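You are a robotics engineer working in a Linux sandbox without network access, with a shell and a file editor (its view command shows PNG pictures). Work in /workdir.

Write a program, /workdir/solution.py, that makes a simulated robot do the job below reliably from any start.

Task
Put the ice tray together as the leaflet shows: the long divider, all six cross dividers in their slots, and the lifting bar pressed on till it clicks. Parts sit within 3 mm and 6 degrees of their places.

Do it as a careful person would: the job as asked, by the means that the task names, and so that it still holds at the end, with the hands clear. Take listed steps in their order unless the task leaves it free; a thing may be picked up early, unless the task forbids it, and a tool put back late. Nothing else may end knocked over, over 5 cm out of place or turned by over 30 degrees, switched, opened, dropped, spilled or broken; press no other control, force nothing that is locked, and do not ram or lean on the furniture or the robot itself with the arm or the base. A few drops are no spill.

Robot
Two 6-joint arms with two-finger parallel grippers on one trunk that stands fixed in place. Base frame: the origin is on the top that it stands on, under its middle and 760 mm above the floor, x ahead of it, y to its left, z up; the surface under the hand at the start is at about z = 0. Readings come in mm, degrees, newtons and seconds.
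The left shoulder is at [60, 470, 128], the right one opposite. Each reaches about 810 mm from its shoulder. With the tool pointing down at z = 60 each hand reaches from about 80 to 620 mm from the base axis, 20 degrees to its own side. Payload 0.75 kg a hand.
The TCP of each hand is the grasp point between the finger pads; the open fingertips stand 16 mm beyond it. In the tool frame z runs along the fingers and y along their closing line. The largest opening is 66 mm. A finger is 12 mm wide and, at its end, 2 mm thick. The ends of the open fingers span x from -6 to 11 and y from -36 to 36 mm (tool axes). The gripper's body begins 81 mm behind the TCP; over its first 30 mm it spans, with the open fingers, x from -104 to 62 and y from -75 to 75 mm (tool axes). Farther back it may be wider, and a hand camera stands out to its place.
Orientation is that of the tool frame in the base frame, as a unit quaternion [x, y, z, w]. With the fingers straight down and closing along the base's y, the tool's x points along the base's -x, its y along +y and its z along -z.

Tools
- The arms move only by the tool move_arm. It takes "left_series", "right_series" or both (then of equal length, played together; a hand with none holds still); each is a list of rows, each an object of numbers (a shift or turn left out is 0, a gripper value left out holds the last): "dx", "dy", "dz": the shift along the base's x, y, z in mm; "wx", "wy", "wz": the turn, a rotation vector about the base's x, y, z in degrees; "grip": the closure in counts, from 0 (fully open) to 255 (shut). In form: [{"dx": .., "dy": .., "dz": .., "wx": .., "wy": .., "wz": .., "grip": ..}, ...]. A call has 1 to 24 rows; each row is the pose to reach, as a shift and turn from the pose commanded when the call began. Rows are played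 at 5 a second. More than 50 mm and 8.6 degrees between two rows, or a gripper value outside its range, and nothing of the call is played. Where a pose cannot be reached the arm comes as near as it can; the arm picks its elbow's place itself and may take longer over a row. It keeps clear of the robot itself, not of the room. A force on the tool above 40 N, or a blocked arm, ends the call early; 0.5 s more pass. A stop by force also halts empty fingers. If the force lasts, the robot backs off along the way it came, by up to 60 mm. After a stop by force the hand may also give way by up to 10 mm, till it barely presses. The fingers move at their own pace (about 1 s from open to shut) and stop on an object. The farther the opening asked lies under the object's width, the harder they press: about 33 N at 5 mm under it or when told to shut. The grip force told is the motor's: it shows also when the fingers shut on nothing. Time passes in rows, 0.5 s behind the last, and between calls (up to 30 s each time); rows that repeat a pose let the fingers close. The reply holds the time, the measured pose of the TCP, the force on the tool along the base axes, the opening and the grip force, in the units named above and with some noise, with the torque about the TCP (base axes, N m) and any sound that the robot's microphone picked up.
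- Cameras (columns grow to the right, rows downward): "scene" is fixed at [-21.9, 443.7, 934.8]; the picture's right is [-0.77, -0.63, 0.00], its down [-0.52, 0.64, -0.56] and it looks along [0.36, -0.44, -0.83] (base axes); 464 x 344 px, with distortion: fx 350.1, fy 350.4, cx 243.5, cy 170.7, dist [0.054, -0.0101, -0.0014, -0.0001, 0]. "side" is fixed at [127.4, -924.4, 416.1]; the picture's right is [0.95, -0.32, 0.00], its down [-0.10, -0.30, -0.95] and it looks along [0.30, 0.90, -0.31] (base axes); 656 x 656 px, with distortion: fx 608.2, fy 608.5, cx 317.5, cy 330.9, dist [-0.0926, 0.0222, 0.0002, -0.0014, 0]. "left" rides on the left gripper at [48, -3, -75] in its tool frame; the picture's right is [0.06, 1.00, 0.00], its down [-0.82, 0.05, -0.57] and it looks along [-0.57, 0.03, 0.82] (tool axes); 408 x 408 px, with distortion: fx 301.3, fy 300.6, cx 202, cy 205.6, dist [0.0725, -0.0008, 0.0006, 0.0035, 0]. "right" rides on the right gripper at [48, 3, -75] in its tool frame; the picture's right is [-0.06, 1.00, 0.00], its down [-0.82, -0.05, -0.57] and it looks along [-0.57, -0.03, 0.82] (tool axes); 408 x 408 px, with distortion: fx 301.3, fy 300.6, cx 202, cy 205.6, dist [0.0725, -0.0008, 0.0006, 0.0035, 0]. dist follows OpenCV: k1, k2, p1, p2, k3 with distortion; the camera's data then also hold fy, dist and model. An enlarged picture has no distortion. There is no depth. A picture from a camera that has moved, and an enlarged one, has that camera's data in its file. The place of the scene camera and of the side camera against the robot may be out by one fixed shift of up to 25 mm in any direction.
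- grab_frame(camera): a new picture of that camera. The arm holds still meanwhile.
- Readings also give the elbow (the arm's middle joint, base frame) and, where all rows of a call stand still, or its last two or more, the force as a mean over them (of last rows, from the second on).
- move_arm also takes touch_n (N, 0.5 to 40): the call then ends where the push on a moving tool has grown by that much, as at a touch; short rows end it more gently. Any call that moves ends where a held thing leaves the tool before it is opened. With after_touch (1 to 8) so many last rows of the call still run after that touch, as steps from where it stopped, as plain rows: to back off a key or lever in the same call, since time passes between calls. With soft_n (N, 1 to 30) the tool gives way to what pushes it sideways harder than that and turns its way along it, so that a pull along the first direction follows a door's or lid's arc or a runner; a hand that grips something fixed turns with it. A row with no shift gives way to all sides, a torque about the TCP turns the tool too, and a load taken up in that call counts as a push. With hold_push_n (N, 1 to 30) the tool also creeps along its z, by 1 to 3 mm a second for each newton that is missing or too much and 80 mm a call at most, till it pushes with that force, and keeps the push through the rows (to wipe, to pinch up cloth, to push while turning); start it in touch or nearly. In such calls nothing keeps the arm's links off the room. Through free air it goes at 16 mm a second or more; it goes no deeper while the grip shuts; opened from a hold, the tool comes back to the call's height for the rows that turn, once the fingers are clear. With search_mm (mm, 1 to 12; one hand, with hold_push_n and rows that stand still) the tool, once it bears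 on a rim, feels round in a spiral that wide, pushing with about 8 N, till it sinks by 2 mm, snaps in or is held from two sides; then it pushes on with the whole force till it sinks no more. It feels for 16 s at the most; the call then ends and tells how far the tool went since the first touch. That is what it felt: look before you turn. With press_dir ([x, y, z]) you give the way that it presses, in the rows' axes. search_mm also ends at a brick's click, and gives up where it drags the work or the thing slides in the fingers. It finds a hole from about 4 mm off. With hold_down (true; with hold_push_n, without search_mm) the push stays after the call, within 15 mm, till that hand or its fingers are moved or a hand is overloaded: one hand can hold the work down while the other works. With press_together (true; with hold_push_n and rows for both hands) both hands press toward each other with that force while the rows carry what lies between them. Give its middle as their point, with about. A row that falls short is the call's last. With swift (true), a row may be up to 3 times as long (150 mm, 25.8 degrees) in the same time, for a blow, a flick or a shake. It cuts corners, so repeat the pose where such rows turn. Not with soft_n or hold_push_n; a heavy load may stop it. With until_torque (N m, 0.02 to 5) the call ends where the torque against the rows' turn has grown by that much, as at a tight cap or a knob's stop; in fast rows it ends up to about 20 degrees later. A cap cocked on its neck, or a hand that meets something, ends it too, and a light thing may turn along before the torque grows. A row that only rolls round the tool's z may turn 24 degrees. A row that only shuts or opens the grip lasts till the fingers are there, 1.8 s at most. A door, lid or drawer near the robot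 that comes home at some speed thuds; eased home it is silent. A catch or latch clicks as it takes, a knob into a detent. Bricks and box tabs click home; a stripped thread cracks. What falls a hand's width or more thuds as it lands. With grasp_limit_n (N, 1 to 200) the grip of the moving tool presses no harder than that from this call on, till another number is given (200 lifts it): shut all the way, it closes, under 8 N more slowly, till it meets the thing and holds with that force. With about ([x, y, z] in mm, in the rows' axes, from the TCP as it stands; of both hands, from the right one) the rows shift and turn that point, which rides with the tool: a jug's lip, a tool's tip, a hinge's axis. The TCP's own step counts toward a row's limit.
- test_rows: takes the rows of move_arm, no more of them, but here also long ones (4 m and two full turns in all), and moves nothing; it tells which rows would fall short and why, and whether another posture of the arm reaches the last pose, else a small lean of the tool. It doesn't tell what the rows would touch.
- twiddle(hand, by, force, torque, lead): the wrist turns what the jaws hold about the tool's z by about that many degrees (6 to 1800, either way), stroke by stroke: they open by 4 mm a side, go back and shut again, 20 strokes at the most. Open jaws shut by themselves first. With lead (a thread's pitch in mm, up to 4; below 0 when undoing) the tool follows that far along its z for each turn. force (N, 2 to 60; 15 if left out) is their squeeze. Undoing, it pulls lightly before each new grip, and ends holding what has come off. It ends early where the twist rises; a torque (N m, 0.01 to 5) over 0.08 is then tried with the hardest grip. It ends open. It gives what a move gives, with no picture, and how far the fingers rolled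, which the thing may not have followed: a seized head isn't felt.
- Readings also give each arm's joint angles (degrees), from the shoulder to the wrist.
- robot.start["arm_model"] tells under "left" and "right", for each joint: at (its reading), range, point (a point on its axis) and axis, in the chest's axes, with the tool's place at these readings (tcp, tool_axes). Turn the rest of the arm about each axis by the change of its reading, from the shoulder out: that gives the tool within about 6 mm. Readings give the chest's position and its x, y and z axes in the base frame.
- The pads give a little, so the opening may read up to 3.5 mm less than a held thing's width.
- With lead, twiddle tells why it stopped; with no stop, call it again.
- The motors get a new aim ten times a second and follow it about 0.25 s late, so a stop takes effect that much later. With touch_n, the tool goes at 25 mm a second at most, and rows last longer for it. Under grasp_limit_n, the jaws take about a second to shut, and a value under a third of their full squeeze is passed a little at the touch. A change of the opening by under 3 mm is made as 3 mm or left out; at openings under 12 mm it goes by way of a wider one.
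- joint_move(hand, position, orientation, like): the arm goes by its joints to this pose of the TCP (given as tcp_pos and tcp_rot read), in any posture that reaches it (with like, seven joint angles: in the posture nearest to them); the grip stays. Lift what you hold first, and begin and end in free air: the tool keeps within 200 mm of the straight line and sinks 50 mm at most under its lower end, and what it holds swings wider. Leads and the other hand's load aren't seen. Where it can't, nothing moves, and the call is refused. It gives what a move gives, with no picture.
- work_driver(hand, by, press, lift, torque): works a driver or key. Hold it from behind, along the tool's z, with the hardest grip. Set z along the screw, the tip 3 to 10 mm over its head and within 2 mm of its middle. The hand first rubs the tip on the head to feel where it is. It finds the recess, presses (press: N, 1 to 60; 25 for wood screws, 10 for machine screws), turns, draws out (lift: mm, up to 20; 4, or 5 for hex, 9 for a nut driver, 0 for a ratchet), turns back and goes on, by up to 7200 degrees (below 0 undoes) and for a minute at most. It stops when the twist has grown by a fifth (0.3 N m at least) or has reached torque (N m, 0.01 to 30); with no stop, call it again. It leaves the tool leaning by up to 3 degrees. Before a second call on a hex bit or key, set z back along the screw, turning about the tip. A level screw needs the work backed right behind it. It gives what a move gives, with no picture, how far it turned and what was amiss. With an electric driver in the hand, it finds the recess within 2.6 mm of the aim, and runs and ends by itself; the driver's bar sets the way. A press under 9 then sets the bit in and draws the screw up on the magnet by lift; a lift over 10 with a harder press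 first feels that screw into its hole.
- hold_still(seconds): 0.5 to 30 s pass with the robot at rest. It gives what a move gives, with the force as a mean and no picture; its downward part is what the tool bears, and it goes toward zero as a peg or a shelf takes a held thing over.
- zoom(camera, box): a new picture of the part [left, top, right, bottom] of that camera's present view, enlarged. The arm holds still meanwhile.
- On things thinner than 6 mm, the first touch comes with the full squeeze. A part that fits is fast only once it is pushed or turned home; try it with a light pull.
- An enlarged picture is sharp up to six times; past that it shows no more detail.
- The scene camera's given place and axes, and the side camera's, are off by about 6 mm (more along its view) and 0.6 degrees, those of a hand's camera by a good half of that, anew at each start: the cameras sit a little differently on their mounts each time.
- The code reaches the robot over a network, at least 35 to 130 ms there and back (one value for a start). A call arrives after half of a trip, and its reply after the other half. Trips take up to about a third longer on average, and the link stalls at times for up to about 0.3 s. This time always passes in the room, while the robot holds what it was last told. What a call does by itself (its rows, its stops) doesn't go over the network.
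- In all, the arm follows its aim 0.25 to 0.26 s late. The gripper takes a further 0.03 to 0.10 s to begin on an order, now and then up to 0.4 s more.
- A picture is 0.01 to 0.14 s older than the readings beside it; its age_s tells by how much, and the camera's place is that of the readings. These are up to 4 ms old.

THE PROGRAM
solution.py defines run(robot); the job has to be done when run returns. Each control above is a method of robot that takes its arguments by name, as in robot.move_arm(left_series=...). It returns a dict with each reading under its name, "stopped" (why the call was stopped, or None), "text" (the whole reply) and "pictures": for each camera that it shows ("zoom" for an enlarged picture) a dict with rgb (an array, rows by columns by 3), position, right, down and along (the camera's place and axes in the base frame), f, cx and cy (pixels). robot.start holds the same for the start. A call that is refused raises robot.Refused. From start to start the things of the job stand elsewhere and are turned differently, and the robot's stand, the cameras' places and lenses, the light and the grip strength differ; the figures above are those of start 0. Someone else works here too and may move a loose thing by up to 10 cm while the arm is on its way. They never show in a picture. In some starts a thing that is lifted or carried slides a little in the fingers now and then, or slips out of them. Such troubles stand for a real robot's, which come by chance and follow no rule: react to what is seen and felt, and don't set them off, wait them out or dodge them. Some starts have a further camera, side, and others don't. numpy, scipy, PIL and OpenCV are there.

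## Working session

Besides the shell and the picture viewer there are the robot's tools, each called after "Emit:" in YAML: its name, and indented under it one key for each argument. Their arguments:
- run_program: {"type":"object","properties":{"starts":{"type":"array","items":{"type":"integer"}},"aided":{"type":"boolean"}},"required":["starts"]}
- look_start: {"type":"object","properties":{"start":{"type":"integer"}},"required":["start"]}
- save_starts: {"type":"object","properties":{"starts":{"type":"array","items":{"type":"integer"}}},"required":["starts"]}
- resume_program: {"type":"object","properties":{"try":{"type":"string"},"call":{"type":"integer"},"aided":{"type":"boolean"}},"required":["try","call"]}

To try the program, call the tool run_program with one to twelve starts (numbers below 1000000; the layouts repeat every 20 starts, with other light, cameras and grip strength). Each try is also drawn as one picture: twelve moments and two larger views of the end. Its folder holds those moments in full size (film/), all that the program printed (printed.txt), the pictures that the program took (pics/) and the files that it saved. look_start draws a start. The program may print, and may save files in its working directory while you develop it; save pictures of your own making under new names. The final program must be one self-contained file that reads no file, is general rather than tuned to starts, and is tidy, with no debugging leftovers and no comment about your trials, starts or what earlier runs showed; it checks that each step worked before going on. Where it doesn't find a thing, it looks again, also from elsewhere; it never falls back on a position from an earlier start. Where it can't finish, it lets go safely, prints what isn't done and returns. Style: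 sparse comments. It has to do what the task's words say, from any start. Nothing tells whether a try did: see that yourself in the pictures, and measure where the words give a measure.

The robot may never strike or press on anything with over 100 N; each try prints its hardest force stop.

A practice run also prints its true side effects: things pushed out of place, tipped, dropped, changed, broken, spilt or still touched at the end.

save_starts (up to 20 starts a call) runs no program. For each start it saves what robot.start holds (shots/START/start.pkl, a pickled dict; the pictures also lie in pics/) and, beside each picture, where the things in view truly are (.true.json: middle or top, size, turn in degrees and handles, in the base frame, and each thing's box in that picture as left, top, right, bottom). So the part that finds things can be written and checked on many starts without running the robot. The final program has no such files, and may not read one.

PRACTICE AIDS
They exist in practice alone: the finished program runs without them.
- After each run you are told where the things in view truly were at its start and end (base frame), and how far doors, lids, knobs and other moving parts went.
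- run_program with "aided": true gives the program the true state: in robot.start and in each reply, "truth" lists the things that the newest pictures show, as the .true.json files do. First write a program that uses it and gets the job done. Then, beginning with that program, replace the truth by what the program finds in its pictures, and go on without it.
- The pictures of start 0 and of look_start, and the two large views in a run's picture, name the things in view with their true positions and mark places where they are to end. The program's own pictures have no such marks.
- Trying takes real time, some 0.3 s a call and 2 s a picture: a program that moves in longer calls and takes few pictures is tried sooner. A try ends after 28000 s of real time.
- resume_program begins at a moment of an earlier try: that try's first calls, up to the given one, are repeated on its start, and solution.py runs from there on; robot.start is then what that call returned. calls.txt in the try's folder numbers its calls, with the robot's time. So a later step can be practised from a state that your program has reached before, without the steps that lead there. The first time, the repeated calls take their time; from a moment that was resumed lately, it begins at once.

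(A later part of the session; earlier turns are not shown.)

Emit:
run_program:
  starts: [92,93,94,95,96,97]

```text
start 92: the program ran to its end; ended at 890 s after 543 calls; force stops 0; side effects: none; picture: runs/035_start92/film.png
truly, at the start (base frame, mm): ice tray middle [320.0, -33.0, 18.0], turned 71.0 degrees; long divider middle [338.0, -310.0, 31.0], turned -90.0 degrees; cross divider middle [295.0, 356.0, 34.0], turned 2.0 degrees; cross divider middle [296.0, 318.0, 34.0], turned 2.0 degrees; cross divider middle [297.0, 280.0, 34.0], turned 2.0 degrees; cross divider middle [298.0, 242.0, 34.0], turned 2.0 degrees; cross divider middle [299.0, 204.0, 34.0], turned 2.0 degrees; cross divider middle [300.0, 166.0, 34.0], turned 2.0 degrees; lifting bar middle [250.0, -381.0, 16.0], turned -87.0 degrees; divider rack middle [298.0, 261.0, 11.0], turned -88.0 degrees; drying board middle [308.0, -310.0, 11.0], turned -90.0 degrees; coffee mill crank middle [650.0, -14.0, 237.0], turned to 0.0 degrees (shut 0.0, open 360.0); crisper box middle [475.0, 556.0, 86.0], turned -90.0 degrees; nutcracker middle [527.0, 412.0, 29.0], turned -90.0 degrees; nutcracker lever middle [667.0, 412.0, 200.0], turned to 100.0 degrees (shut 0.0, open 100.0); ice tray leaflet middle [623.0, -285.0, 133.0], turned -94.0 degrees
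truly, at the end (base frame, mm): ice tray middle [316.0, -34.0, 18.0], turned 75.0 degrees; long divider middle [315.0, -34.0, 25.0], turned 75.0 degrees; cross divider middle [337.0, 48.0, 28.0], turned 165.0 degrees; cross divider middle [329.0, 15.0, 28.0], turned 166.0 degrees; cross divider middle [320.0, -18.0, 28.0], turned -15.0 degrees; cross divider middle [311.0, -51.0, 28.0], turned -15.0 degrees; cross divider middle [303.0, -83.0, 28.0], turned 165.0 degrees; cross divider middle [294.0, -116.0, 28.0], turned 165.0 degrees; lifting bar middle [315.0, -34.0, 50.0], turned -105.0 degrees; divider rack middle [298.0, 260.0, 11.0], turned -88.0 degrees; drying board middle [308.0, -310.0, 11.0], turned -90.0 degrees
truly, parts that move: coffee mill crank turns from 0 (shut) to 360 (open) degrees: 0 at the start, 0 to 0 on the way, 0 at the end; nutcracker lever turns from 0 (shut) to 100 (open) degrees: 100 at the start, 100 to 100 on the way, 100 at the end
Trying again: the right arm was stopped (injected drop).
Trying again: the left arm was stopped (injected drop).
Trying again: the left arm was stopped (injected drop).
Trying again: the left arm was stopped (injected drop).
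The ice tray is assembled.

start 93: the program ran to its end; ended at 1001 s after 611 calls; force stops 0; side effects: none; picture: runs/035_start93/film.png
truly, at the start (base frame, mm): ice tray middle [333.0, -20.0, 18.0], turned -11.0 degrees; long divider middle [338.0, -310.0, 31.0], turned -90.0 degrees; cross divider middle [308.0, 345.0, 34.0], turned 2.0 degrees; cross divider middle [309.0, 307.0, 34.0], turned 2.0 degrees; cross divider middle [310.0, 269.0, 34.0], turned 2.0 degrees; cross divider middle [311.0, 231.0, 34.0], turned 2.0 degrees; cross divider middle [312.0, 193.0, 34.0], turned 2.0 degrees; cross divider middle [313.0, 155.0, 34.0], turned 2.0 degrees; lifting bar middle [377.0, -364.0, 13.0], turned 90.0 degrees; divider rack middle [310.0, 250.0, 11.0], turned -88.0 degrees; coffee mill crank middle [650.0, -14.0, 237.0], turned to 0.0 degrees (shut 0.0, open 360.0); drying board middle [308.0, -310.0, 11.0], turned -90.0 degrees; nutcracker middle [527.0, 412.0, 29.0], turned -90.0 degrees; nutcracker lever middle [667.0, 412.0, 200.0], turned to 100.0 degrees (shut 0.0, open 100.0); crisper box middle [475.0, 556.0, 86.0], turned -90.0 degrees
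truly, at the end (base frame, mm): ice tray middle [339.0, -22.0, 18.0], turned -11.0 degrees; long divider middle [339.0, -22.0, 25.0], turned -11.0 degrees; cross divider middle [422.0, -38.0, 28.0], turned 79.0 degrees; cross divider middle [389.0, -32.0, 28.0], turned 79.0 degrees; cross divider middle [355.0, -25.0, 28.0], turned -101.0 degrees; cross divider middle [322.0, -19.0, 28.0], turned -101.0 degrees; cross divider middle [289.0, -13.0, 28.0], turned 79.0 degrees; cross divider middle [255.0, -6.0, 28.0], turned -101.0 degrees; lifting bar middle [339.0, -22.0, 50.0], turned 169.0 degrees; divider rack middle [310.0, 252.0, 11.0], turned -88.0 degrees; drying board middle [308.0, -310.0, 11.0], turned -90.0 degrees
truly, parts that move: coffee mill crank turns from 0 (shut) to 360 (open) degrees: 0 at the start, 0 to 0 on the way, 0 at the end; nutcracker lever turns from 0 (shut) to 100 (open) degrees: 100 at the start, 100 to 100 on the way, 100 at the end
Trying again: the right arm was stopped (injected drop).
Trying again: the left arm was stopped (injected drop).
Trying again: the left arm was stopped (injected drop).
Trying again: the left arm was stopped (injected drop).
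The ice tray is assembled.

start 94: the program ran to its end; ended at 1680 s after 925 calls; force stops 0; side effects: none; picture: runs/035_start94/film.png
truly, at the start (base frame, mm): ice tray middle [334.0, 9.0, 18.0], turned 157.0 degrees; long divider middle [338.0, -310.0, 31.0], turned -90.0 degrees; cross divider middle [298.0, 339.0, 34.0], turned 2.0 degrees; cross divider middle [300.0, 301.0, 34.0], turned 2.0 degrees; cross divider middle [302.0, 263.0, 34.0], turned 2.0 degrees; cross divider middle [303.0, 225.0, 34.0], turned 2.0 degrees; cross divider middle [305.0, 187.0, 34.0], turned 2.0 degrees; cross divider middle [306.0, 149.0, 34.0], turned 2.0 degrees; lifting bar middle [263.0, -359.0, 28.0], turned 102.0 degrees; divider rack middle [302.0, 244.0, 11.0], turned -88.0 degrees; drying board middle [308.0, -310.0, 11.0], turned -90.0 degrees; coffee mill crank middle [650.0, -14.0, 237.0], turned to 0.0 degrees (shut 0.0, open 360.0); nutcracker middle [527.0, 412.0, 29.0], turned -90.0 degrees; nutcracker lever middle [667.0, 412.0, 200.0], turned to 100.0 degrees (shut 0.0, open 100.0); crisper box middle [475.0, 556.0, 86.0], turned -90.0 degrees; ice tray leaflet middle [630.0, -336.0, 133.0], turned -83.0 degrees
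truly, at the end (base frame, mm): ice tray middle [341.0, 12.0, 18.0], turned 157.0 degrees; long divider middle [341.0, 12.0, 25.0], turned -23.0 degrees; cross divider middle [262.0, 44.0, 28.0], turned 67.0 degrees; cross divider middle [294.0, 31.0, 28.0], turned 67.0 degrees; cross divider middle [325.0, 18.0, 28.0], turned 67.0 degrees; cross divider middle [356.0, 5.0, 28.0], turned -113.0 degrees; cross divider middle [419.0, -21.0, 28.0], turned 67.0 degrees; cross divider middle [388.0, -8.0, 28.0], turned -113.0 degrees; lifting bar middle [341.0, 12.0, 50.0], turned -23.0 degrees; divider rack middle [303.0, 245.0, 11.0], turned -87.0 degrees; drying board middle [309.0, -310.0, 11.0], turned -90.0 degrees; ice tray leaflet middle [630.0, -336.0, 133.0], turned -83.0 degrees; coffee mill crank middle [650.0, -14.0, 237.0], turned to 0.0 degrees (shut 0.0, open 360.0); crisper box middle [475.0, 556.0, 86.0], turned -90.0 degrees; nutcracker middle [527.0, 412.0, 29.0], turned -90.0 degrees; nutcracker lever middle [667.0, 412.0, 200.0], turned to 100.0 degrees (shut 0.0, open 100.0)
truly, parts that move: coffee mill crank turns from 0 (shut) to 360 (open) degrees: 0 at the start, 0 to 0 on the way, 0 at the end; nutcracker lever turns from 0 (shut) to 100 (open) degrees: 100 at the start, 100 to 100 on the way, 100 at the end
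Trying again: the left arm was stopped (injected drop).
Trying again: the left hand met something.
Trying again: the cross divider 6 is not where it was.
Trying again: the right hand did not get the grip it meant.
Trying again: the left hand did not get the grip it meant.
Trying again: the cross divider 5 is not where it was.
There is no room to move the tray.
Trying again: the left arm was stopped (injected drop).
Trying again: the left arm was stopped (injected drop).
Trying again: the right arm was stopped (injected drop).
The ice tray is assembled.

start 95: the program ran to its end; ended at 3213 s after 1270 calls; force stops 0; side effects: none; picture: runs/035_start95/film.png
truly, at the start (base frame, mm): ice tray middle [333.0, -2.0, 18.0], turned -25.0 degrees; long divider middle [335.0, -315.0, 31.0], turned -91.0 degrees; cross divider middle [306.0, 339.0, 34.0], turned 3.0 degrees; cross divider middle [309.0, 302.0, 34.0], turned 3.0 degrees; cross divider middle [311.0, 264.0, 34.0], turned 3.0 degrees; cross divider middle [313.0, 226.0, 34.0], turned 3.0 degrees; cross divider middle [315.0, 188.0, 34.0], turned 3.0 degrees; cross divider middle [317.0, 150.0, 34.0], turned 3.0 degrees; lifting bar middle [275.0, -314.0, 34.0], turned -91.0 degrees; divider rack middle [312.0, 245.0, 11.0], turned -87.0 degrees; coffee mill crank middle [650.0, -14.0, 237.0], turned to 0.0 degrees (shut 0.0, open 360.0); drying board middle [305.0, -314.0, 11.0], turned -91.0 degrees; nutcracker middle [527.0, 412.0, 29.0], turned -90.0 degrees; nutcracker lever middle [667.0, 412.0, 200.0], turned to 100.0 degrees (shut 0.0, open 100.0); crisper box middle [475.0, 556.0, 86.0], turned -90.0 degrees; ice tray leaflet middle [621.0, -333.0, 133.0], turned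 -79.0 degrees
truly, at the end (base frame, mm): ice tray middle [241.0, 26.0, 18.0], turned -20.0 degrees; long divider middle [241.0, 27.0, 25.0], turned -20.0 degrees; cross divider middle [305.0, 329.0, 34.0], turned 4.0 degrees; cross divider middle [307.0, 291.0, 34.0], turned 4.0 degrees; cross divider middle [302.0, 283.0, 33.0], turned 4.0 degrees; cross divider middle [258.0, 21.0, 28.0], turned 70.0 degrees; cross divider middle [289.0, 9.0, 28.0], turned -109.0 degrees; cross divider middle [322.0, -3.0, 28.0], turned -110.0 degrees; lifting bar middle [273.0, -313.0, 34.0], turned -91.0 degrees; drying board middle [303.0, -313.0, 11.0], turned -91.0 degrees; divider rack middle [312.0, 232.0, 11.0], turned -86.0 degrees; ice tray leaflet middle [621.0, -333.0, 133.0], turned -79.0 degrees; coffee mill crank middle [650.0, -14.0, 237.0], turned to 0.0 degrees (shut 0.0, open 360.0)
truly, parts that move: coffee mill crank turns from 0 (shut) to 360 (open) degrees: 0 at the start, 0 to 0 on the way, 0 at the end; nutcracker lever turns from 0 (shut) to 100 (open) degrees: 100 at the start, 100 to 100 on the way, 100 at the end
Trying again: the right arm was stopped (injected drop).
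Trying again: the right hand met something.
Trying again: the right hand met something.
Trying again: the tray is not where it was.
Trying again: the left arm was stopped (injected drop).
Trying again: the left arm was stopped (injected drop).
Trying again: the left hand did not get the grip it meant.
Trying again: the left hand did not get the grip it meant.
Trying again: the left hand did not get the grip it meant.
Trying again: the left hand did not get the grip it meant.
Trying again: the left hand did not get the grip it meant.
Trying again: the left hand did not get the grip it meant.
Trying again: the cross divider 4 is not to be seen.
Trying again: the cross divider 4 is not to be seen.
Could not assemble the tray: the left hand did not get the grip it meant.
Not done: cross divider 4, cross divider 5, cross divider 6, lifting bar.

start 96: the program ran to its end; ended at 1107 s after 665 calls; force stops 0; side effects: none; picture: runs/035_start96/film.png
truly, at the start (base frame, mm): ice tray middle [337.0, -15.0, 18.0], turned 173.0 degrees; long divider middle [329.0, -288.0, 31.0], turned -94.0 degrees; cross divider middle [310.0, 352.0, 34.0], turned 2.0 degrees; cross divider middle [311.0, 314.0, 34.0], turned 2.0 degrees; cross divider middle [313.0, 276.0, 34.0], turned 2.0 degrees; cross divider middle [314.0, 238.0, 34.0], turned 2.0 degrees; cross divider middle [315.0, 200.0, 34.0], turned 2.0 degrees; cross divider middle [317.0, 162.0, 34.0], turned 2.0 degrees; lifting bar middle [300.0, -300.0, 16.0], turned -94.0 degrees; divider rack middle [313.0, 257.0, 11.0], turned -88.0 degrees; coffee mill crank middle [650.0, -14.0, 237.0], turned to 0.0 degrees (shut 0.0, open 360.0); drying board middle [299.0, -286.0, 11.0], turned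 -94.0 degrees; nutcracker middle [527.0, 412.0, 29.0], turned -90.0 degrees; nutcracker lever middle [667.0, 412.0, 200.0], turned to 100.0 degrees (shut 0.0, open 100.0); crisper box middle [475.0, 556.0, 86.0], turned -90.0 degrees; ice tray leaflet middle [623.0, -322.0, 133.0], turned -87.0 degrees
truly, at the end (base frame, mm): ice tray middle [344.0, -22.0, 18.0], turned 173.0 degrees; long divider middle [344.0, -22.0, 25.0], turned -7.0 degrees; cross divider middle [428.0, -33.0, 28.0], turned 82.0 degrees; cross divider middle [395.0, -29.0, 28.0], turned 83.0 degrees; cross divider middle [361.0, -24.0, 28.0], turned -97.0 degrees; cross divider middle [327.0, -20.0, 28.0], turned 83.0 degrees; cross divider middle [293.0, -15.0, 28.0], turned 83.0 degrees; cross divider middle [260.0, -11.0, 28.0], turned -98.0 degrees; lifting bar middle [344.0, -22.0, 50.0], turned 173.0 degrees; divider rack middle [313.0, 260.0, 11.0], turned -87.0 degrees; drying board middle [299.0, -286.0, 11.0], turned -94.0 degrees
truly, parts that move: coffee mill crank turns from 0 (shut) to 360 (open) degrees: 0 at the start, 0 to 0 on the way, 0 at the end; nutcracker lever turns from 0 (shut) to 100 (open) degrees: 100 at the start, 100 to 100 on the way, 100 at the end
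Trying again: the left arm was stopped (injected drop).
Trying again: the left hand did not get the grip it meant.
Trying again: the left arm was stopped (injected drop).
Trying again: the left arm was stopped (injected drop).
Trying again: the right arm was stopped (injected drop).
The ice tray is assembled.

start 97: the program ran to its end; ended at 1064 s after 550 calls; force stops 4, the hardest at 50 N; side effects: none; picture: runs/035_start97/film.png
truly, at the start (base frame, mm): ice tray middle [341.0, -11.0, 18.0], turned 87.0 degrees; long divider middle [329.0, -310.0, 31.0], turned -88.0 degrees; cross divider middle [308.0, 355.0, 34.0], turned 0.0 degrees; cross divider middle [308.0, 317.0, 34.0], turned 0.0 degrees; cross divider middle [308.0, 279.0, 34.0], turned 0.0 degrees; cross divider middle [308.0, 241.0, 34.0], turned 0.0 degrees; cross divider middle [308.0, 203.0, 34.0], turned 0.0 degrees; cross divider middle [308.0, 165.0, 34.0], turned 0.0 degrees; lifting bar middle [269.0, -312.0, 34.0], turned -88.0 degrees; coffee mill crank middle [650.0, -14.0, 237.0], turned to 0.0 degrees (shut 0.0, open 360.0); divider rack middle [308.0, 260.0, 11.0], turned -90.0 degrees; drying board middle [299.0, -311.0, 11.0], turned -88.0 degrees; ice tray leaflet middle [624.0, -281.0, 133.0], turned -98.0 degrees; nutcracker lever middle [667.0, 412.0, 200.0], turned to 100.0 degrees (shut 0.0, open 100.0); crisper box middle [475.0, 556.0, 86.0], turned -90.0 degrees; nutcracker middle [527.0, 412.0, 29.0], turned -90.0 degrees
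truly, at the end (base frame, mm): ice tray middle [254.0, -33.0, 18.0], turned 22.0 degrees; long divider middle [255.0, -34.0, 25.0], turned 22.0 degrees; cross divider middle [311.0, 357.0, 34.0], turned -1.0 degrees; cross divider middle [316.0, 317.0, 34.0], turned -1.0 degrees; cross divider middle [311.0, 279.0, 34.0], turned -1.0 degrees; cross divider middle [296.0, 251.0, 23.0], turned -1.0 degrees; cross divider middle [207.0, -53.0, 28.0], turned -68.0 degrees; cross divider middle [176.0, -65.0, 28.0], turned 112.0 degrees; lifting bar middle [269.0, -312.0, 34.0], turned -88.0 degrees; divider rack middle [310.0, 262.0, 11.0], turned -91.0 degrees; drying board middle [299.0, -311.0, 11.0], turned -88.0 degrees; coffee mill crank middle [650.0, -14.0, 237.0], turned to 0.0 degrees (shut 0.0, open 360.0); nutcracker middle [527.0, 412.0, 29.0], turned -90.0 degrees; nutcracker lever middle [667.0, 412.0, 200.0], turned to 100.0 degrees (shut 0.0, open 100.0); folded white t-shirt middle [271.0, -370.0, -174.0], turned -89.0 degrees; crisper box middle [475.0, 556.0, 86.0], turned -90.0 degrees
truly, parts that move: coffee mill crank turns from 0 (shut) to 360 (open) degrees: 0 at the start, 0 to 0 on the way, 0 at the end; nutcracker lever turns from 0 (shut) to 100 (open) degrees: 100 at the start, 100 to 100 on the way, 100 at the end
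Trying again: the right arm was stopped (injected drop).
Trying again: the left arm was stopped (injected drop).
Trying again: the left arm was stopped (injected drop).
Trying again: the left hand did not get the grip it meant.
Trying again: the left hand met something.
Trying again: the left hand met something.
Trying again: the left hand met something.
Trying again: the left arm was stopped (stopped in row 3 (left hand): the force on the tool passed its limit at 50 N (the readings are from after the stop); the commanded pose is now the measured one).
Trying again: the left arm was stopped (stopped in row 3 (left hand): the force on the tool passed its limit at 41 N (the readings are from after the stop); the commanded pose is now the measured one).
Trying again: the left hand met something.
Trying again: the left arm was stopped (stopped in row 1 (left hand): the force on the tool passed its limit at 49 N (the readings are from after the stop); the commanded pose is now the measured one).
Could not assemble the tray: the left hand met something.
Trying again: the left arm was stopped (stopped in row 1 (left hand): the force on the tool passed its limit at 49 N (the readings are from after the stop); the commanded pose is now the measured one).
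Not done: cross divider 3, cross divider 4, cross divider 5, cross divider 6, lifting bar.
```

```bash
cd /workdir && grep -v '^\[.*\] m[0-9]' runs/035_start97/log.txt | awk '/cross divider 3/{f=1} f' | cut -c1-250 | head -90
```

```text
[  0   0.0] plan {'long divider': ('lift', 0.6124178407955557), 'cross divider 4': ('lift', 0.4755812067304646), 'cross divider 1': ('lift', 0.9435714959214563), 'cross divider 3': ('lift', 0.6998471324778717)}
[  0   0.0] > survey
[  4   2.0] > find board 
[  7   6.4] > find rack 
[ 10  10.3] > find tray 
[ 13  15.6] > locate lifting bar
[ 21  33.9] inspect [0.67, 0.48, 0.59, 0.43, 0.42, 0.36, 0.66, 0.63, 0.36] (array([ 273.5, -314.3,   12.9]), array([-1., -0., 10.]))
[ 23  44.0] > slide_tray 
[ 37  66.0] gap 2.5 3 32.4
[ 38  69.1] behind [-0.7 -1.3 -0. ] [-1.1 -5.1 -0.6]
[ 44  76.9] > pick long divider
[ 44  76.9] grasp (-9.7, 'right', 0, False, array([-3.2,  0. , 33. ])) (-9.4, 'right', 0, False, array([ 3.2,  0. , 33. ])) (-6.7, 'right', 3, False, array([-3.2,  0. , 33. ]))
[ 54  91.4] at grasp [ 0.2 -0.5 -0.4 -0.5 -0.  -0. ]
[ 56  93.4] gap 2.1 3.0 32.8
[ 57  95.1] INJECT drop at [ 328.2 -306.6   90.7]
[ 58  98.1] STOPPED move_arm injected drop
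[ 58  98.1] TROUBLE the right arm was stopped (injected drop)
[ 58  98.1] > withdraw
[ 63 106.6] > recover long divider 
[ 64 106.6] > find board 
[ 67 111.3] > locate long divider
[ 75 125.3] inspect [0.19, 0.18, 0.26] (array([ 323.5, -304.8,   54.4]), array([-1.5, -0.1,  9.9]))
[ 80 140.6] inspect [0.29, 0.82, 0.6, 0.96, 0.23] (array([ 351.4, -306.5,    8.6]), array([ 9.7,  0.6, -2.3]))
[ 80 140.6] > pick long divider
[ 80 140.6] grasp (4.7, 'right', 5, False, array([-30.8,  14.5,  17. ])) (4.9, 'right', 5, False, array([37.2, 14.5, 17. ])) (4.9, 'right', 5, False, array([-37.2,  14.5,  17. ]))
[ 92 169.5] at grasp [ 0.4  0.5  0.   0.  -0.   0.2]
[ 94 171.7] gap 32.8 34 33.1
[ 97 174.5] in hand [ 0.7  0.6  0.1 -0.2  0.   0.2]
[ 97 174.5] > hand_over long divider
[ 99 179.5] in hand [ 0.7  0.6  0.2 -0.1  0.   0.3]
[113 199.9] at grasp [-0.3  0.4  0.6  0.1  0.2 -0.3]
[115 201.9] gap 2.2 3.0 32.4
[120 211.2] in hand [-0.7 -0.   5.2 -0.3  0.4  0.3]
[120 211.2] > insert long divider
[126 220.6] error [-8.5 -3.  52.3 -0.5 -0.3  0. ] [-10.6  -0.1   6.5  -0.3  -0.5   0.3]
[133 228.2] error [-3.   0.3 37.5 -0.1 -0.7  0.2] [-13.6  -0.3   5.5  -0.4  -1.3   0.3]
[136 231.4] error [-1.4  0.4 37.1 -0.   0.   0.1] [-14.9  -0.3   4.6  -0.4  -1.4   0.3]
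[139 234.2] error [ 0.6 -0.1 37.4  0.  -0.1  0.1] [-15.1  -0.3   4.5  -0.4  -1.4   0.3]
[143 242.3] error [ 0.7 -1.  17.2 -0.   0.4 -0. ] [-16.3  -0.4   3.8  -0.5  -1.    0.3]
[146 246.2] error [ 0.7 -0.1 -0.4 -0.1 -0.1  0.2] [-16.2  -0.4   3.7  -0.6  -1.    0.3]
[146 246.2] > release long divider
[151 252.5] seated (True, array([ 0.2, -0.5, -0.5, -0.9,  0.1, -0. ]))
[151 252.5] > pick cross divider 1
[151 252.5] grasp (-9.7, 'left', 0, False, array([16. , -0. , 41.7])) (-9.3, 'left', 0, False, array([-16. ,   0. ,  41.7])) (-6.8, 'left', 3, False, array([-22.4,   0. ,  41.7]))
[161 267.7] at grasp [-0.3 -1.2  0.5  0.1 -0.   0. ]
[163 269.7] gap 2.1 3.0 33.1
[164 271.1] INJECT drop at [290.  156.1 143. ]
[165 274.5] STOPPED move_arm injected drop
[165 274.5] TROUBLE the left arm was stopped (injected drop)
[165 274.5] > withdraw
[169 282.2] > recover cross divider 1 
[170 282.2] > find rack 
[179 298.7] > locate cross divider 1
[186 315.8] inspect [-0.18, 0.15, 0.13] (array([296.5, 165.7,  13.8]), array([1.2, 0.3, 9.9]))
[190 329.9] inspect [0.11, 0.91, 0.65, 0.91, 0.65, 0.65, 0.91, 0.91, 0.65] (array([286.4, 141.7,  24.2]), array([ 2.4,  9.7, -0.2]))
[190 329.9] > pick cross divider 1
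[190 329.9] grasp (-2.5, 'left', 5, False, array([-36.2,  14.5,  23.9])) (-1.9, 'left', 5, False, array([-29.8,  14.5,  23.9])) (-1.8, 'left', 8, False, array([-36.2,  14.5,  23.9]))
[202 353.0] at grasp [-0.   0.6  0.1 -0.1  0.2 -0.2]
[204 355.7] gap 46.9 47.7 32.8
[207 358.6] in hand [-0.2  1.5 -0.6  1.   1.1 -0.4]
[207 358.6] > hand_over cross divider 1
[210 366.4] in hand [ 0.1 -1.2 -0.3  1.   0.4 -4.4]
[220 381.1] at grasp [-0.6  0.1 -0.3 -0.3  0.   0. ]
[222 383.2] gap 2.2 3.0 33.4
[226 390.3] in hand [-1.8  0.3 -2.6  0.1  0.4 -0.1]
[226 390.3] > insert cross divider 1
[230 396.1] error [-2.3  2.1 65.1  0.1  2.3 -0.2] [-2.8  0.2 -2.6 -0.   1.4  0.1]
[234 399.9] error [ 1.5  0.5 40.1  0.3 -0.3 -0.2] [-2.2  0.2 -2.6  0.1  0.7  0.1]
[238 404.2] error [-0.9  0.2 40.1 -0.1  0.3  0.2] [-2.4  0.2 -2.8  0.1  0.8  0.2]
[242 412.2] error [-1.7 -0.1 20.6  0.1  0.6 -0.1] [-3.1  0.2 -2.6  0.1  1.5  0.2]
[245 415.8] error [-0.6  0.2  0.1  0.   0.1 -0.2] [-2.8  0.  -2.4 -0.1  1.5  0.3]
[245 415.8] > release cross divider 1
[250 420.8] seated (True, array([-0.2,  0.3, -0. ,  0.2,  0.1, -0.1]))
[250 420.8] > pick cross divider 2
[250 420.8] grasp (-9.8, 'left', 0, False, array([16. , -0. , 41.7])) (-9.3, 'left', 0, False, array([-16. ,   0. ,  41.7])) (-6.8, 'left', 3, False, array([-22.4,   0. ,  41.7]))
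[262 442.2] at grasp [-0.  -2.4 -0.6 -6.8 -0.2  0.1]
[264 444.2] gap 2.1 3.0 32.8
[267 447.1] in hand [ 0.2 -0.   0.5 -0.  -0.4  0.1]
[267 447.1] > insert cross divider 2
[272 453.6] error [ 0.5 -1.1 58.   0.3  0.5 -0.5] [-0.   0.   0.2  0.1 -0.1  0.1]
[280 460.7] error [-2.2 -0.2 40.9  0.1  0.4  0. ] [ 0.   0.   0.2  0.1 -0.1  0.1]
[283 463.1] error [-0.8 -0.2 40.5 -0.   0.3  0. ] [-0.1  0.1  0.3  0.2 -0.1  0.1]
[287 471.1] error [ 0.4 -0.1 19.8 -0.2  0.2 -0. ] [-0.3  0.1 -0.   0.2  0.1  0.1]
[290 474.0] error [-0.3 -0.2 -0.2 -0.2  0.1 -0.1] [-0.2  0.1  0.1  0.2 -0.2  0.2]
[290 474.0] > release cross divider 2
[295 479.8] seated (True, array([-0.4, -0.1, -0.2,  0.1,  0.3, -0.3]))
[295 479.8] > pick cross divider 3
[295 479.8] grasp (-9.8, 'left', 0, False, array([16. , -0. , 41.7])) (-9.3, 'left', 0, False, array([-16. ,   0. ,  41.7])) (-6.8, 'left', 3, False, array([-22.4,   0. ,  41.7]))
[306 495.4] at grasp [-0.7 -0.4 -0.6 -0.  -0.2  0.2]
[308 497.7] gap 1.8 3.0 32.3
```

```bash
cd /workdir && grep -v '^\[.*\] m[0-9]' runs/035_start95/log.txt | awk '/cross divider 4/{f=1} f' | cut -c1-250 | head -70; ls runs/035_start95/pics | wc -l
```

```text
[  0   0.0] plan {'long divider': ('lift', 0.8003886514606415), 'cross divider 5': ('lift', 0.40992419347578507), 'cross divider 3': ('lift', 0.8623184982941556), 'cross divider 4': ('lift', 0.7043455919065346)}
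[  0   0.0] > survey
[  4   2.0] > find board 
[  7   6.4] > find rack 
[ 10  12.1] > find tray 
[ 13  17.6] > locate lifting bar
[ 21  37.0] inspect [0.59, 0.37, 0.54, 0.4, 0.34, 0.34, 0.59, 0.57, 0.34] (array([ 280.3, -313.4,   14.2]), array([-0.5, -0.3, 10. ]))
[ 27  59.5] inspect [0.66, 0.44, 0.56, 0.03, 0.29, 0.26, 0.66, 0.66, 0.26] (array([ 280.6, -313.8,   15.8]), array([-1. , -0.2,  9.9]))
[ 29  71.2] > slide_tray 
[ 47  96.5] gap 2.5 3 33.0
[ 48  99.2] behind [-0.3  0.1  0. ] [ 1.1  5.6 -2. ]
[ 54 106.1] > pick long divider
[ 54 106.1] grasp (-9.7, 'right', 0, False, array([-3.2,  0. , 33. ])) (-9.4, 'right', 0, False, array([ 3.2,  0. , 33. ])) (-6.7, 'right', 3, False, array([-3.2,  0. , 33. ]))
[ 65 122.1] at grasp [ 0.6 -0.2  0.2  0.3  0.1  0. ]
[ 67 124.3] gap 1.9 3.0 32.8
[ 68 125.8] INJECT drop at [ 337.  -313.2  112.1]
[ 69 129.4] STOPPED move_arm injected drop
[ 69 129.4] TROUBLE the right arm was stopped (injected drop)
[ 69 129.4] > withdraw
[ 74 137.9] > recover long divider 
[ 75 137.9] > find board 
[ 78 143.9] > locate long divider
[ 86 157.5] inspect [0.21, 0.18, 0.18] (array([ 331.1, -313. ,   20.8]), array([2.2, 0.2, 9.8]))
[ 91 173.0] inspect [0.54, 0.72, 0.14, 0.71, 0.42, 0.31, 0.47, 0.59, 0.31] (array([ 366.1, -316.8,    1.2]), array([10. ,  0. , -0.8]))
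[ 97 204.6] inspect [0.49, 0.26, 0.07, 0.26, 0.08, 0.08, 0.4, 0.51, 0.05] (array([ 363.4, -311.1,    2.1]), array([4.8, 0.1, 8.8]))
[105 237.5] inspect [0.13, 0.69, 0.63, 0.69, 0.53, 0.53, 0.93] (array([ 365.4, -317.2,    0.4]), array([10. ,  0.1, -0.4]))
[105 237.5] > pick long divider
[105 237.5] grasp (13.8, 'right', 5, False, array([-30.8,  14.5,  17. ])) (14.0, 'right', 5, False, array([-37.2,  14.5,  17. ])) (14.0, 'right', 5, False, array([37.2, 14.5, 17. ]))
[114 264.2] FORCE right [-1.4 -1.7 18.9] [ 387.4 -346.8   25.4]
[115 265.2] FORCE right [-0.8 -0.3 18.2] [ 387.4 -346.7   25.4]
[116 266.3] FORCE right [-1.2 -0.5 17.6] [ 387.5 -346.6   25.4]
[117 267.3] FORCE right [-2.  -1.6 16.9] [ 387.5 -346.6   25.5]
[119 269.4] FORCE right [-5.7 -1.8 28.1] [ 387.9 -346.4   25.3]
[119 269.4] TROUBLE the right hand met something
[119 269.4] > withdraw
[120 270.4] FORCE right [ 5.5 -0.2 22.3] [ 393.7 -346.3   26.6]
[122 275.9] > recover long divider 
[123 275.9] > find board 
[126 282.5] > locate long divider
[134 297.2] inspect [-0.04, 0.26, 0.24] (array([ 327.8, -305.7,   25.5]), array([-0.8,  0. , 10. ]))
[139 312.3] inspect [0.25, 0.62, 0.16, 0.61, 0.16, 0.15, 0.32, 0.47, 0.15] (array([ 361.9, -313.5,   -0.3]), array([10. ,  0.1, -0.4]))
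[145 342.9] inspect [0.28, 0.82, 0.37, 0.8, 0.38, 0.36, 0.62, 0.55, 0.36] (array([ 360.9, -314.2,   -0.3]), array([10. ,  0.2, -0.3]))
[145 342.9] > pick long divider
[145 342.9] grasp (16.5, 'right', 5, False, array([-37.2,  14.5,  17. ])) (16.5, 'right', 5, False, array([37.2, 14.5, 17. ])) (16.8, 'right', 5, False, array([30.8, 14.5, 17. ]))
[159 377.9] FORCE right [-4.5 -1.8 28.6] [ 387.9 -352.    24.7]
[159 377.9] TROUBLE the right hand met something
[159 377.9] > withdraw
[160 379.0] FORCE right [ 4.  -1.6 21.4] [ 393.4 -351.6   25.7]
[163 388.9] > recover long divider 
[164 388.9] > find board 
[167 395.3] > locate long divider
[175 409.6] inspect [0.21, 0.16, 0.26] (array([ 327.7, -305.9,   33.6]), array([-0.7, -0.3, 10. ]))
[180 423.4] inspect [0.14, 0.61, 0.09, 0.57, 0.52, 0.08, 0.18, 0.36, 0.08] (array([ 359.3, -310.9,    0.6]), array([10. ,  0.2, -0.6]))
[186 453.6] inspect [-0.02, 0.16, 0.08, 0.14, 0.09] (array([ 355.6, -277.5,   -1.9]), array([10. ,  0.5, -0.7]))
[194 480.0] inspect [0.12, 0.54, 0.43, 0.56, 0.44, 0.39, 0.73, 0.56, 0.42] (array([ 357.8, -311.1,   -0.8]), array([10. ,  0.5, -0.2]))
[207 514.5] inspect [-0.36, 0.1, 0.09, 0.15, 0.1] (array([260.2,  40.5,  29.4]), array([ 2.2,  9.7, -1. ]))
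[211 532.2] inspect [-0.33, -0.04, 0.06, -0.31, 0.05] (array([299.4,  69.6,  19.2]), array([-3.6, -9. ,  2.3]))
[211 532.2] inspect [-0.28, -0.23, -0.15, -0.04, -0.27] (array([430.7, 176.4,  13.6]), array([ 2.8, -9.6, -0.4]))
[214 546.1] inspect [-0.13, 0.17, 0.19, 0.16, 0.14] (array([257.2,  -4.6,   9.7]), array([-3. , -8.8,  3.5]))
[219 560.9] inspect [0.19, 0.45, 0.13, 0.13, 0.38, 0.4, 0.37, 0.4, 0.4] (array([259.5, 237.3,   6. ]), array([4.7, 0.3, 8.8]))
[225 589.2] inspect [0.18, 0.37, -0.05, 0.28, -0.21, -0.02, -0.09, 0.34, -0.02] (array([257.9, 240.7,   5.2]), array([9.4, 0.6, 3.5]))
[232 617.6] inspect [-0.27, -0.17, -0.18, -0.34, -0.22] (array([351.1, 367.4,   4.6]), array([ 0.5, -9.6,  2.8]))
[232 617.6] > pick long divider
[232 617.6] grasp (18.2, 'right', 11, False, array([-111.8,   14.5,   21. ])) (18.2, 'right', 11, False, array([-118.2,   14.5,   21. ])) (19.6, 'right', 10, False, array([-95.8,  14.5,  17. ]))
[243 645.5] at grasp [-0.3 -1.3 -1.4  0.3 -0.1  0.3]
[245 648.2] gap 40.8 42 32.9
[248 651.1] in hand [ 1.2 -0.9  1.7  0.4 -1.   0.1]
[248 651.1] > hand_over long divider
[250 657.2] in hand [  1.1 -10.    2.3   0.4  -1.4  -4.5]
[262 675.2] at grasp [-0.3  1.2  0.3 -0.2  0.2  0. ]
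890
```

```bash
cd /workdir && grep -v '^\[.*\] m[0-9]' runs/035_start97/log.txt | awk '/^\[308/{f=1} f' | cut -c1-230 | grep -v "> withdraw\|> recover\|> find" | head -70
```

```text
[308 497.7] gap 1.8 3.0 32.3
[309 499.2] INJECT drop at [292.  234.  123.3]
[310 502.5] STOPPED move_arm injected drop
[310 502.5] TROUBLE the left arm was stopped (injected drop)
[319 519.3] > locate cross divider 3
[326 534.7] inspect [-0.14, 0.15, 0.18] (array([302.5, 238. ,  26.5]), array([ 0. ,  0.3, 10. ]))
[331 549.2] inspect [0.15, 0.61, 0.86, 0.63, 0.86, 0.63, 0.86, 0.86, 0.63] (array([288.7, 220. ,  22.7]), array([-0.5, 10. ,  0.3]))
[331 549.2] > pick cross divider 3
[331 549.2] grasp (7.4, 'left', 5, False, array([-29.8, -14.5,  23.9])) (8.1, 'left', 5, False, array([-36.2, -14.5,  23.9])) (9.0, 'left', 8, False, array([-29.8, -14.5,  23.9]))
[349 583.8] at grasp [-0.8 -2.7 -4.   0.8 -0.5 -0.1]
[350 585.2] FORCE left [ 1.3 -0.7 17.6] [262.9 241.   38.9]
[351 586.2] gap 21.6 47.7 32.7
[351 586.2] TROUBLE the left hand did not get the grip it meant
[359 601.9] > locate cross divider 3
[366 617.1] inspect [-0.08, 0.03, 0.19] (array([291.2, 243. ,  20.2]), array([ 0.6,  0. , 10. ]))
[371 631.6] inspect [0.19, 0.64, 0.9, 0.37, 0.9, 0.64, 0.9, 0.9, 0.64] (array([287.3, 231.6,  34.8]), array([-0. ,  8.7, -4.9]))
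[371 631.6] > pick cross divider 3
[371 631.6] grasp (15.3, 'left', 5, False, array([ 36.2, -14.5,  23.9])) (18.3, 'left', 8, False, array([ 36.2, -14.5,  23.9])) (19.6, 'left', 5, False, array([-29.8, -14.5,  23.9]))
[375 650.6] FORCE left [-10.    2.9  22.1] [332.2 266.8  62.4]
[375 650.6] TROUBLE the left hand met something
[376 651.6] FORCE left [-10.2   3.8  29.5] [333.1 264.6  63.9]
[382 664.6] > locate cross divider 3
[389 679.5] inspect [-0.06, 0.03, 0.17] (array([299. , 245.2,  24.7]), array([-0.1,  0.2, 10. ]))
[394 693.5] inspect [-0.18, 0.63, 0.73, 0.43, 0.87, 0.63, 0.87, 0.87, 0.64] (array([287.6, 232.4,  35.1]), array([-0. ,  8.7, -4.9]))
[394 693.5] > pick cross divider 3
[394 693.5] grasp (16.9, 'left', 5, False, array([ 36.2, -14.5,  23.9])) (19.9, 'left', 8, False, array([ 36.2, -14.5,  23.9])) (20.6, 'left', 5, False, array([-29.8, -14.5,  23.9]))
[399 714.9] FORCE left [-0.3 -3.3 23.2] [332.7 266.   61.2]
[400 715.9] FORCE left [ 2.  -3.7 23.1] [332.6 266.1  61.3]
[401 716.9] FORCE left [-1.6 -3.2 22.6] [332.8 266.3  61.5]
[402 718.0] FORCE left [ 3.3 -4.1 23.5] [332.8 266.5  61.4]
[402 718.0] TROUBLE the left hand met something
[403 719.0] FORCE left [ 0.5 -3.1 30.1] [332.8 265.9  62.4]
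[409 731.8] > locate cross divider 3
[416 746.4] inspect [-0.06, 0.02, 0.19] (array([294. , 244.7,  23.7]), array([ 0.4,  0.1, 10. ]))
[421 761.0] inspect [-0.15, 0.64, 0.74, 0.41, 0.87, 0.64, 0.88, 0.87, 0.64] (array([287.5, 232. ,  35. ]), array([ 0. ,  8.7, -4.9]))
[421 761.0] > pick cross divider 3
[421 761.0] grasp (16.9, 'left', 5, False, array([ 36.2, -14.5,  23.9])) (19.9, 'left', 8, False, array([ 36.2, -14.5,  23.9])) (19.9, 'left', 5, False, array([-29.8, -14.5,  23.9]))
[425 780.7] FORCE left [-7.2 -0.7 18. ] [332.7 266.4  62. ]
[426 781.7] FORCE left [-2.5 -1.  28.9] [333.2 266.4  61.4]
[426 781.7] TROUBLE the left hand met something
[427 782.8] FORCE left [-2.4 -4.8 31. ] [333.6 265.8  62.5]
[433 795.6] > locate cross divider 3
[440 810.2] inspect [-0.07, 0.04, 0.16] (array([297.1, 244.6,  24.4]), array([ 0. ,  0.2, 10. ]))
[445 823.7] inspect [-0.16, 0.64, 0.89, 0.38, 0.88, 0.64, 0.88, 0.88, 0.64] (array([287.6, 232.1,  35. ]), array([ 0. ,  8.7, -4.9]))
[445 823.7] > pick cross divider 3
[445 823.7] grasp (18.0, 'left', 5, False, array([ 36.2, -14.5,  23.9])) (20.3, 'left', 5, False, array([-29.8, -14.5,  23.9])) (21.0, 'left', 8, False, array([ 36.2, -14.5,  23.9]))
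[450 844.7] FORCE left [-1.  -3.  20.5] [333.1 266.8  61.2]
[451 845.9] FORCE left [ 2.  -2.4 22.6] [333.  266.9  61. ]
[452 847.0] FORCE left [ 1.7 -3.5 21.7] [333.1 267.3  61.1]
[453 848.0] FORCE left [ 2.3 -2.7 22.1] [333.1 267.1  61. ]
[455 850.1] STOPPED move_arm stopped in row 3 (left hand): the force on the tool passed its limit at 50 N (the readings are from after the stop); the commanded pose is now the measured one
[455 850.1] TROUBLE the left arm was stopped (stopped in row 3 (left hand): the force on the tool passed its limit at 50 N (the readings are from after the stop); the commanded pose is now the measured one)
[463 864.9] > locate cross divider 3
[470 879.6] inspect [-0.05, 0.04, 0.18] (array([294.5, 244.7,  24.2]), array([ 0.7,  0.1, 10. ]))
[475 893.4] inspect [-0.16, 0.64, 0.87, 0.4, 0.87, 0.64, 0.87, 0.87, 0.64] (array([288.4, 231.9,  35.1]), array([ 0. ,  8.7, -4.9]))
[475 893.4] > pick cross divider 3
[475 893.4] grasp (18.6, 'left', 5, False, array([ 36.2, -14.5,  23.9])) (20.7, 'left', 5, False, array([-29.8, -14.5,  23.9])) (21.8, 'left', 8, False, array([ 36.2, -14.5,  23.9]))
[479 911.5] FORCE left [-3.4 -0.4 20.2] [331.  267.6  63. ]
[480 912.9] FORCE left [-7.  -2.1 19.4] [331.4 267.7  62.8]
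[481 914.1] FORCE left [-3.7 -1.7 20.7] [331.7 267.7  62.6]
[482 915.1] FORCE left [-2.4 -2.2 21.4] [332.  267.7  62.5]
[483 916.1] FORCE left [-2.5 -2.2 21.5] [332.6 267.4  62.4]
[485 918.3] STOPPED move_arm stopped in row 3 (left hand): the force on the tool passed its limit at 41 N (the readings are from after the stop); the commanded pose is now the measured one
[485 918.3] TROUBLE the left arm was stopped (stopped in row 3 (left hand): the force on the tool passed its limit at 41 N (the readings are from after the stop); the commanded pose is now the measured one)
[493 933.1] > locate cross divider 3
[500 948.3] inspect [-0.06, 0.02, 0.18] (array([294.6, 244.1,  21.7]), array([ 0.5, -0. , 10. ]))
[505 962.6] inspect [-0.14, 0.64, 0.88, 0.23, 0.88, 0.64, 0.88, 0.88, 0.64] (array([288.8, 231.8,  35.1]), array([-0. ,  8.8, -4.8]))
[505 962.6] > pick cross divider 3
[505 962.6] grasp (19.8, 'left', 5, False, array([ 36.2, -14.5,  23.9])) (20.2, 'left', 5, False, array([-29.8, -14.5,  23.9])) (22.8, 'left', 8, False, array([ 36.2, -14.5,  23.9]))
[509 980.3] FORCE left [-2.8 -0.5 19.7] [332.3 268.   62.9]
```

```bash
cd /workdir && grep -v '^\[.*\] m[0-9]' runs/035_start95/log.txt | awk '/pick cross divider 4/{f=1} f' | cut -c1-200 | grep -v "> withdraw\|> recover\|> find" | head -44
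```

```text
[462 1002.7] > pick cross divider 4
[462 1002.7] grasp (-9.8, 'left', 0, False, array([16. , -0. , 41.7])) (-9.3, 'left', 0, False, array([-16. ,   0. ,  41.7])) (-6.8, 'left', 3, False, array([-22.4,   0. ,  41.7]))
[472 1021.0] at grasp [-0.6 -0.5 -0.2 -0.2  0.1 -0.2]
[474 1023.0] gap 2.1 3.0 32.8
[475 1024.5] INJECT drop at [294.4 263.9 122.7]
[476 1027.7] STOPPED move_arm injected drop
[476 1027.7] TROUBLE the left arm was stopped (injected drop)
[485 1043.1] > locate cross divider 4
[492 1058.1] inspect [-0.12, 0.16, 0.14] (array([314.9, 258. ,  25.2]), array([-0.1, -0. , 10. ]))
[497 1071.2] inspect [0.7, 0.34, 0.37, 0.65, 0.37, 0.32, 0.75, 0.73, 0.33] (array([303.4, 280.1,   9.4]), array([0.1, 4.3, 9. ]))
[503 1095.6] inspect [-0.11, -0.07, 0.19, 0.24, 0.38, 0.3, 0.38, 0.38, 0.3] (array([306. , 277.6,  15.3]), array([-0.6, 10. ,  0.2]))
[513 1128.8] inspect [-0.04, -0.04, 0.07, 0.01, 0.14] (array([306.8, 324.4,  20.2]), array([-9.7,  0.3, -2.6]))
[527 1161.2] inspect [-0.4, 0.02, 0.02, 0.02, 0.05] (array([ 450.5, -111.1,   27.2]), array([-5.4, -7.5, -3.8]))
[531 1174.8] inspect [-0.45, 0.02, 0.02, 0.02, 0.03] (array([ 442.2, -140.9,   21.5]), array([-1.3,  9.3, -3.4]))
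[539 1197.0] inspect [-0.41, -0.21, -0.26, -0.3, -0.17] (array([ 355.4, -321.5,   25.2]), array([-8.7, -2.6, -4.2]))
[544 1210.3] inspect [-0.44, 0.07, -0.22, -0.29, 0.11] (array([ 359.9, -293.5,   21.3]), array([-4.1, -8.9, -1.9]))
[552 1233.6] inspect [-0.44, 0.02, 0.06, 0.06, 0.08] (array([ 371.9, -141.7,   22.5]), array([-9.1,  2.7, -3.1]))
[558 1253.9] inspect [-0.45, 0.03, 0.02, 0.03, -0.18] (array([ 361.5, -123.9,    0.8]), array([ 2.6, -9.4,  2.1]))
[558 1253.9] > pick cross divider 4
[558 1253.9] grasp (10.3, 'left', 0, False, array([-16. ,   0. ,  41.7])) (11.4, 'left', 3, False, array([22.4,  0. , 41.7]))
[571 1281.0] at grasp [-0.4  0.9 -0.8  0.2 -0.1 -0.1]
[573 1287.6] gap 9.8 3.0 33.4
[573 1287.6] TROUBLE the left hand did not get the grip it meant
[581 1302.0] > locate cross divider 4
[588 1317.2] inspect [0.24, 0.13, 0.12] (array([312.8, 255.5,  10. ]), array([-0.1,  1. , 10. ]))
[593 1331.5] inspect [0.8, 0.24, 0.78, -0.63, 0.28, 0.57, 0.71, 0.8, 0.57] (array([303.4, 281.1,   8.9]), array([-0.2,  3.7,  9.3]))
[593 1331.5] > pick cross divider 4
[593 1331.5] grasp (11.4, 'left', 3, False, array([22.4,  0. , 41.7])) (12.5, 'left', 0, False, array([-16. ,   0. ,  41.7]))
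[603 1357.0] at grasp [-0.2 -0.7 -0.9  0.2 -0.1 -0.2]
[605 1363.6] gap 9.0 3.0 33.5
[605 1363.6] TROUBLE the left hand did not get the grip it meant
[613 1378.4] > locate cross divider 4
[620 1393.5] inspect [0.13, 0.14, 0.12] (array([313. , 255.9,  23.1]), array([-0.1, -0.4, 10. ]))
[625 1409.5] inspect [-0.77, 0.7, 0.15, 0.3, 0.08, 0.59, -0.31, -0.34, 0.59] (array([304.8, 280.1,  10.8]), array([-0.3,  3.8,  9.3]))
[630 1432.2] inspect [-0.43, -0.21, -0.1, -0.21, 0.04] (array([381.2, 122.1,  13.1]), array([-9.8, -1.8, -0.1]))
[638 1451.5] inspect [-0.05, -0.03, 0.04, 0.6, 0.21, 0.73, 0.73, -0.23, -0.41] (array([304.6, 281.5,   8.8]), array([-0.4,  3.4,  9.4]))
[646 1478.9] inspect [-0.43, -0.26, -0.21, -0.21, -0.25] (array([366.4, 161.4,   5.4]), array([-2.5, -8.8,  4. ]))
[654 1498.0] inspect [-0.61, 0.27, -0.26, 0.37, 0.48, 0.36, 0.45, 0.48, 0.41] (array([303.5, 277.5,  17.4]), array([-0.6,  9.4,  3.3]))
[658 1516.5] inspect [-0.19, -0.3, 0.12, 0.28, -0.66] (array([307.4, 280. ,   9. ]), array([-0.7,  9.9,  0.7]))
[666 1541.0] inspect [-0.43, -0.25, 0.02, 0.05, -0.27] (array([ 351.6, -208.6,   26.9]), array([ 3.1,  8. , -5.1]))
[668 1549.9] inspect [-0.44, -0.02, 0.05, -0.24, -0.44] (array([366.7, 120.6,  15.7]), array([-1.9,  9.4,  2.9]))
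[676 1570.8] inspect [-0.41, -0.03, -0.21, -0.22, 0.06] (array([ 367. , -334.7,   22.2]), array([-9.4, -2.1, -2.6]))
[681 1584.6] inspect [-0.44, -0.19, -0.21, 0.06, -0.12] (array([ 347.7, -350.8,   25.9]), array([ 4.3,  8.4, -3.2]))
[689 1607.3] inspect [-0.44, 0.02, 0.06, 0.04, 0.08] (array([ 372.6, -142.5,   21.2]), array([-9.2,  2.8, -2.8]))
```

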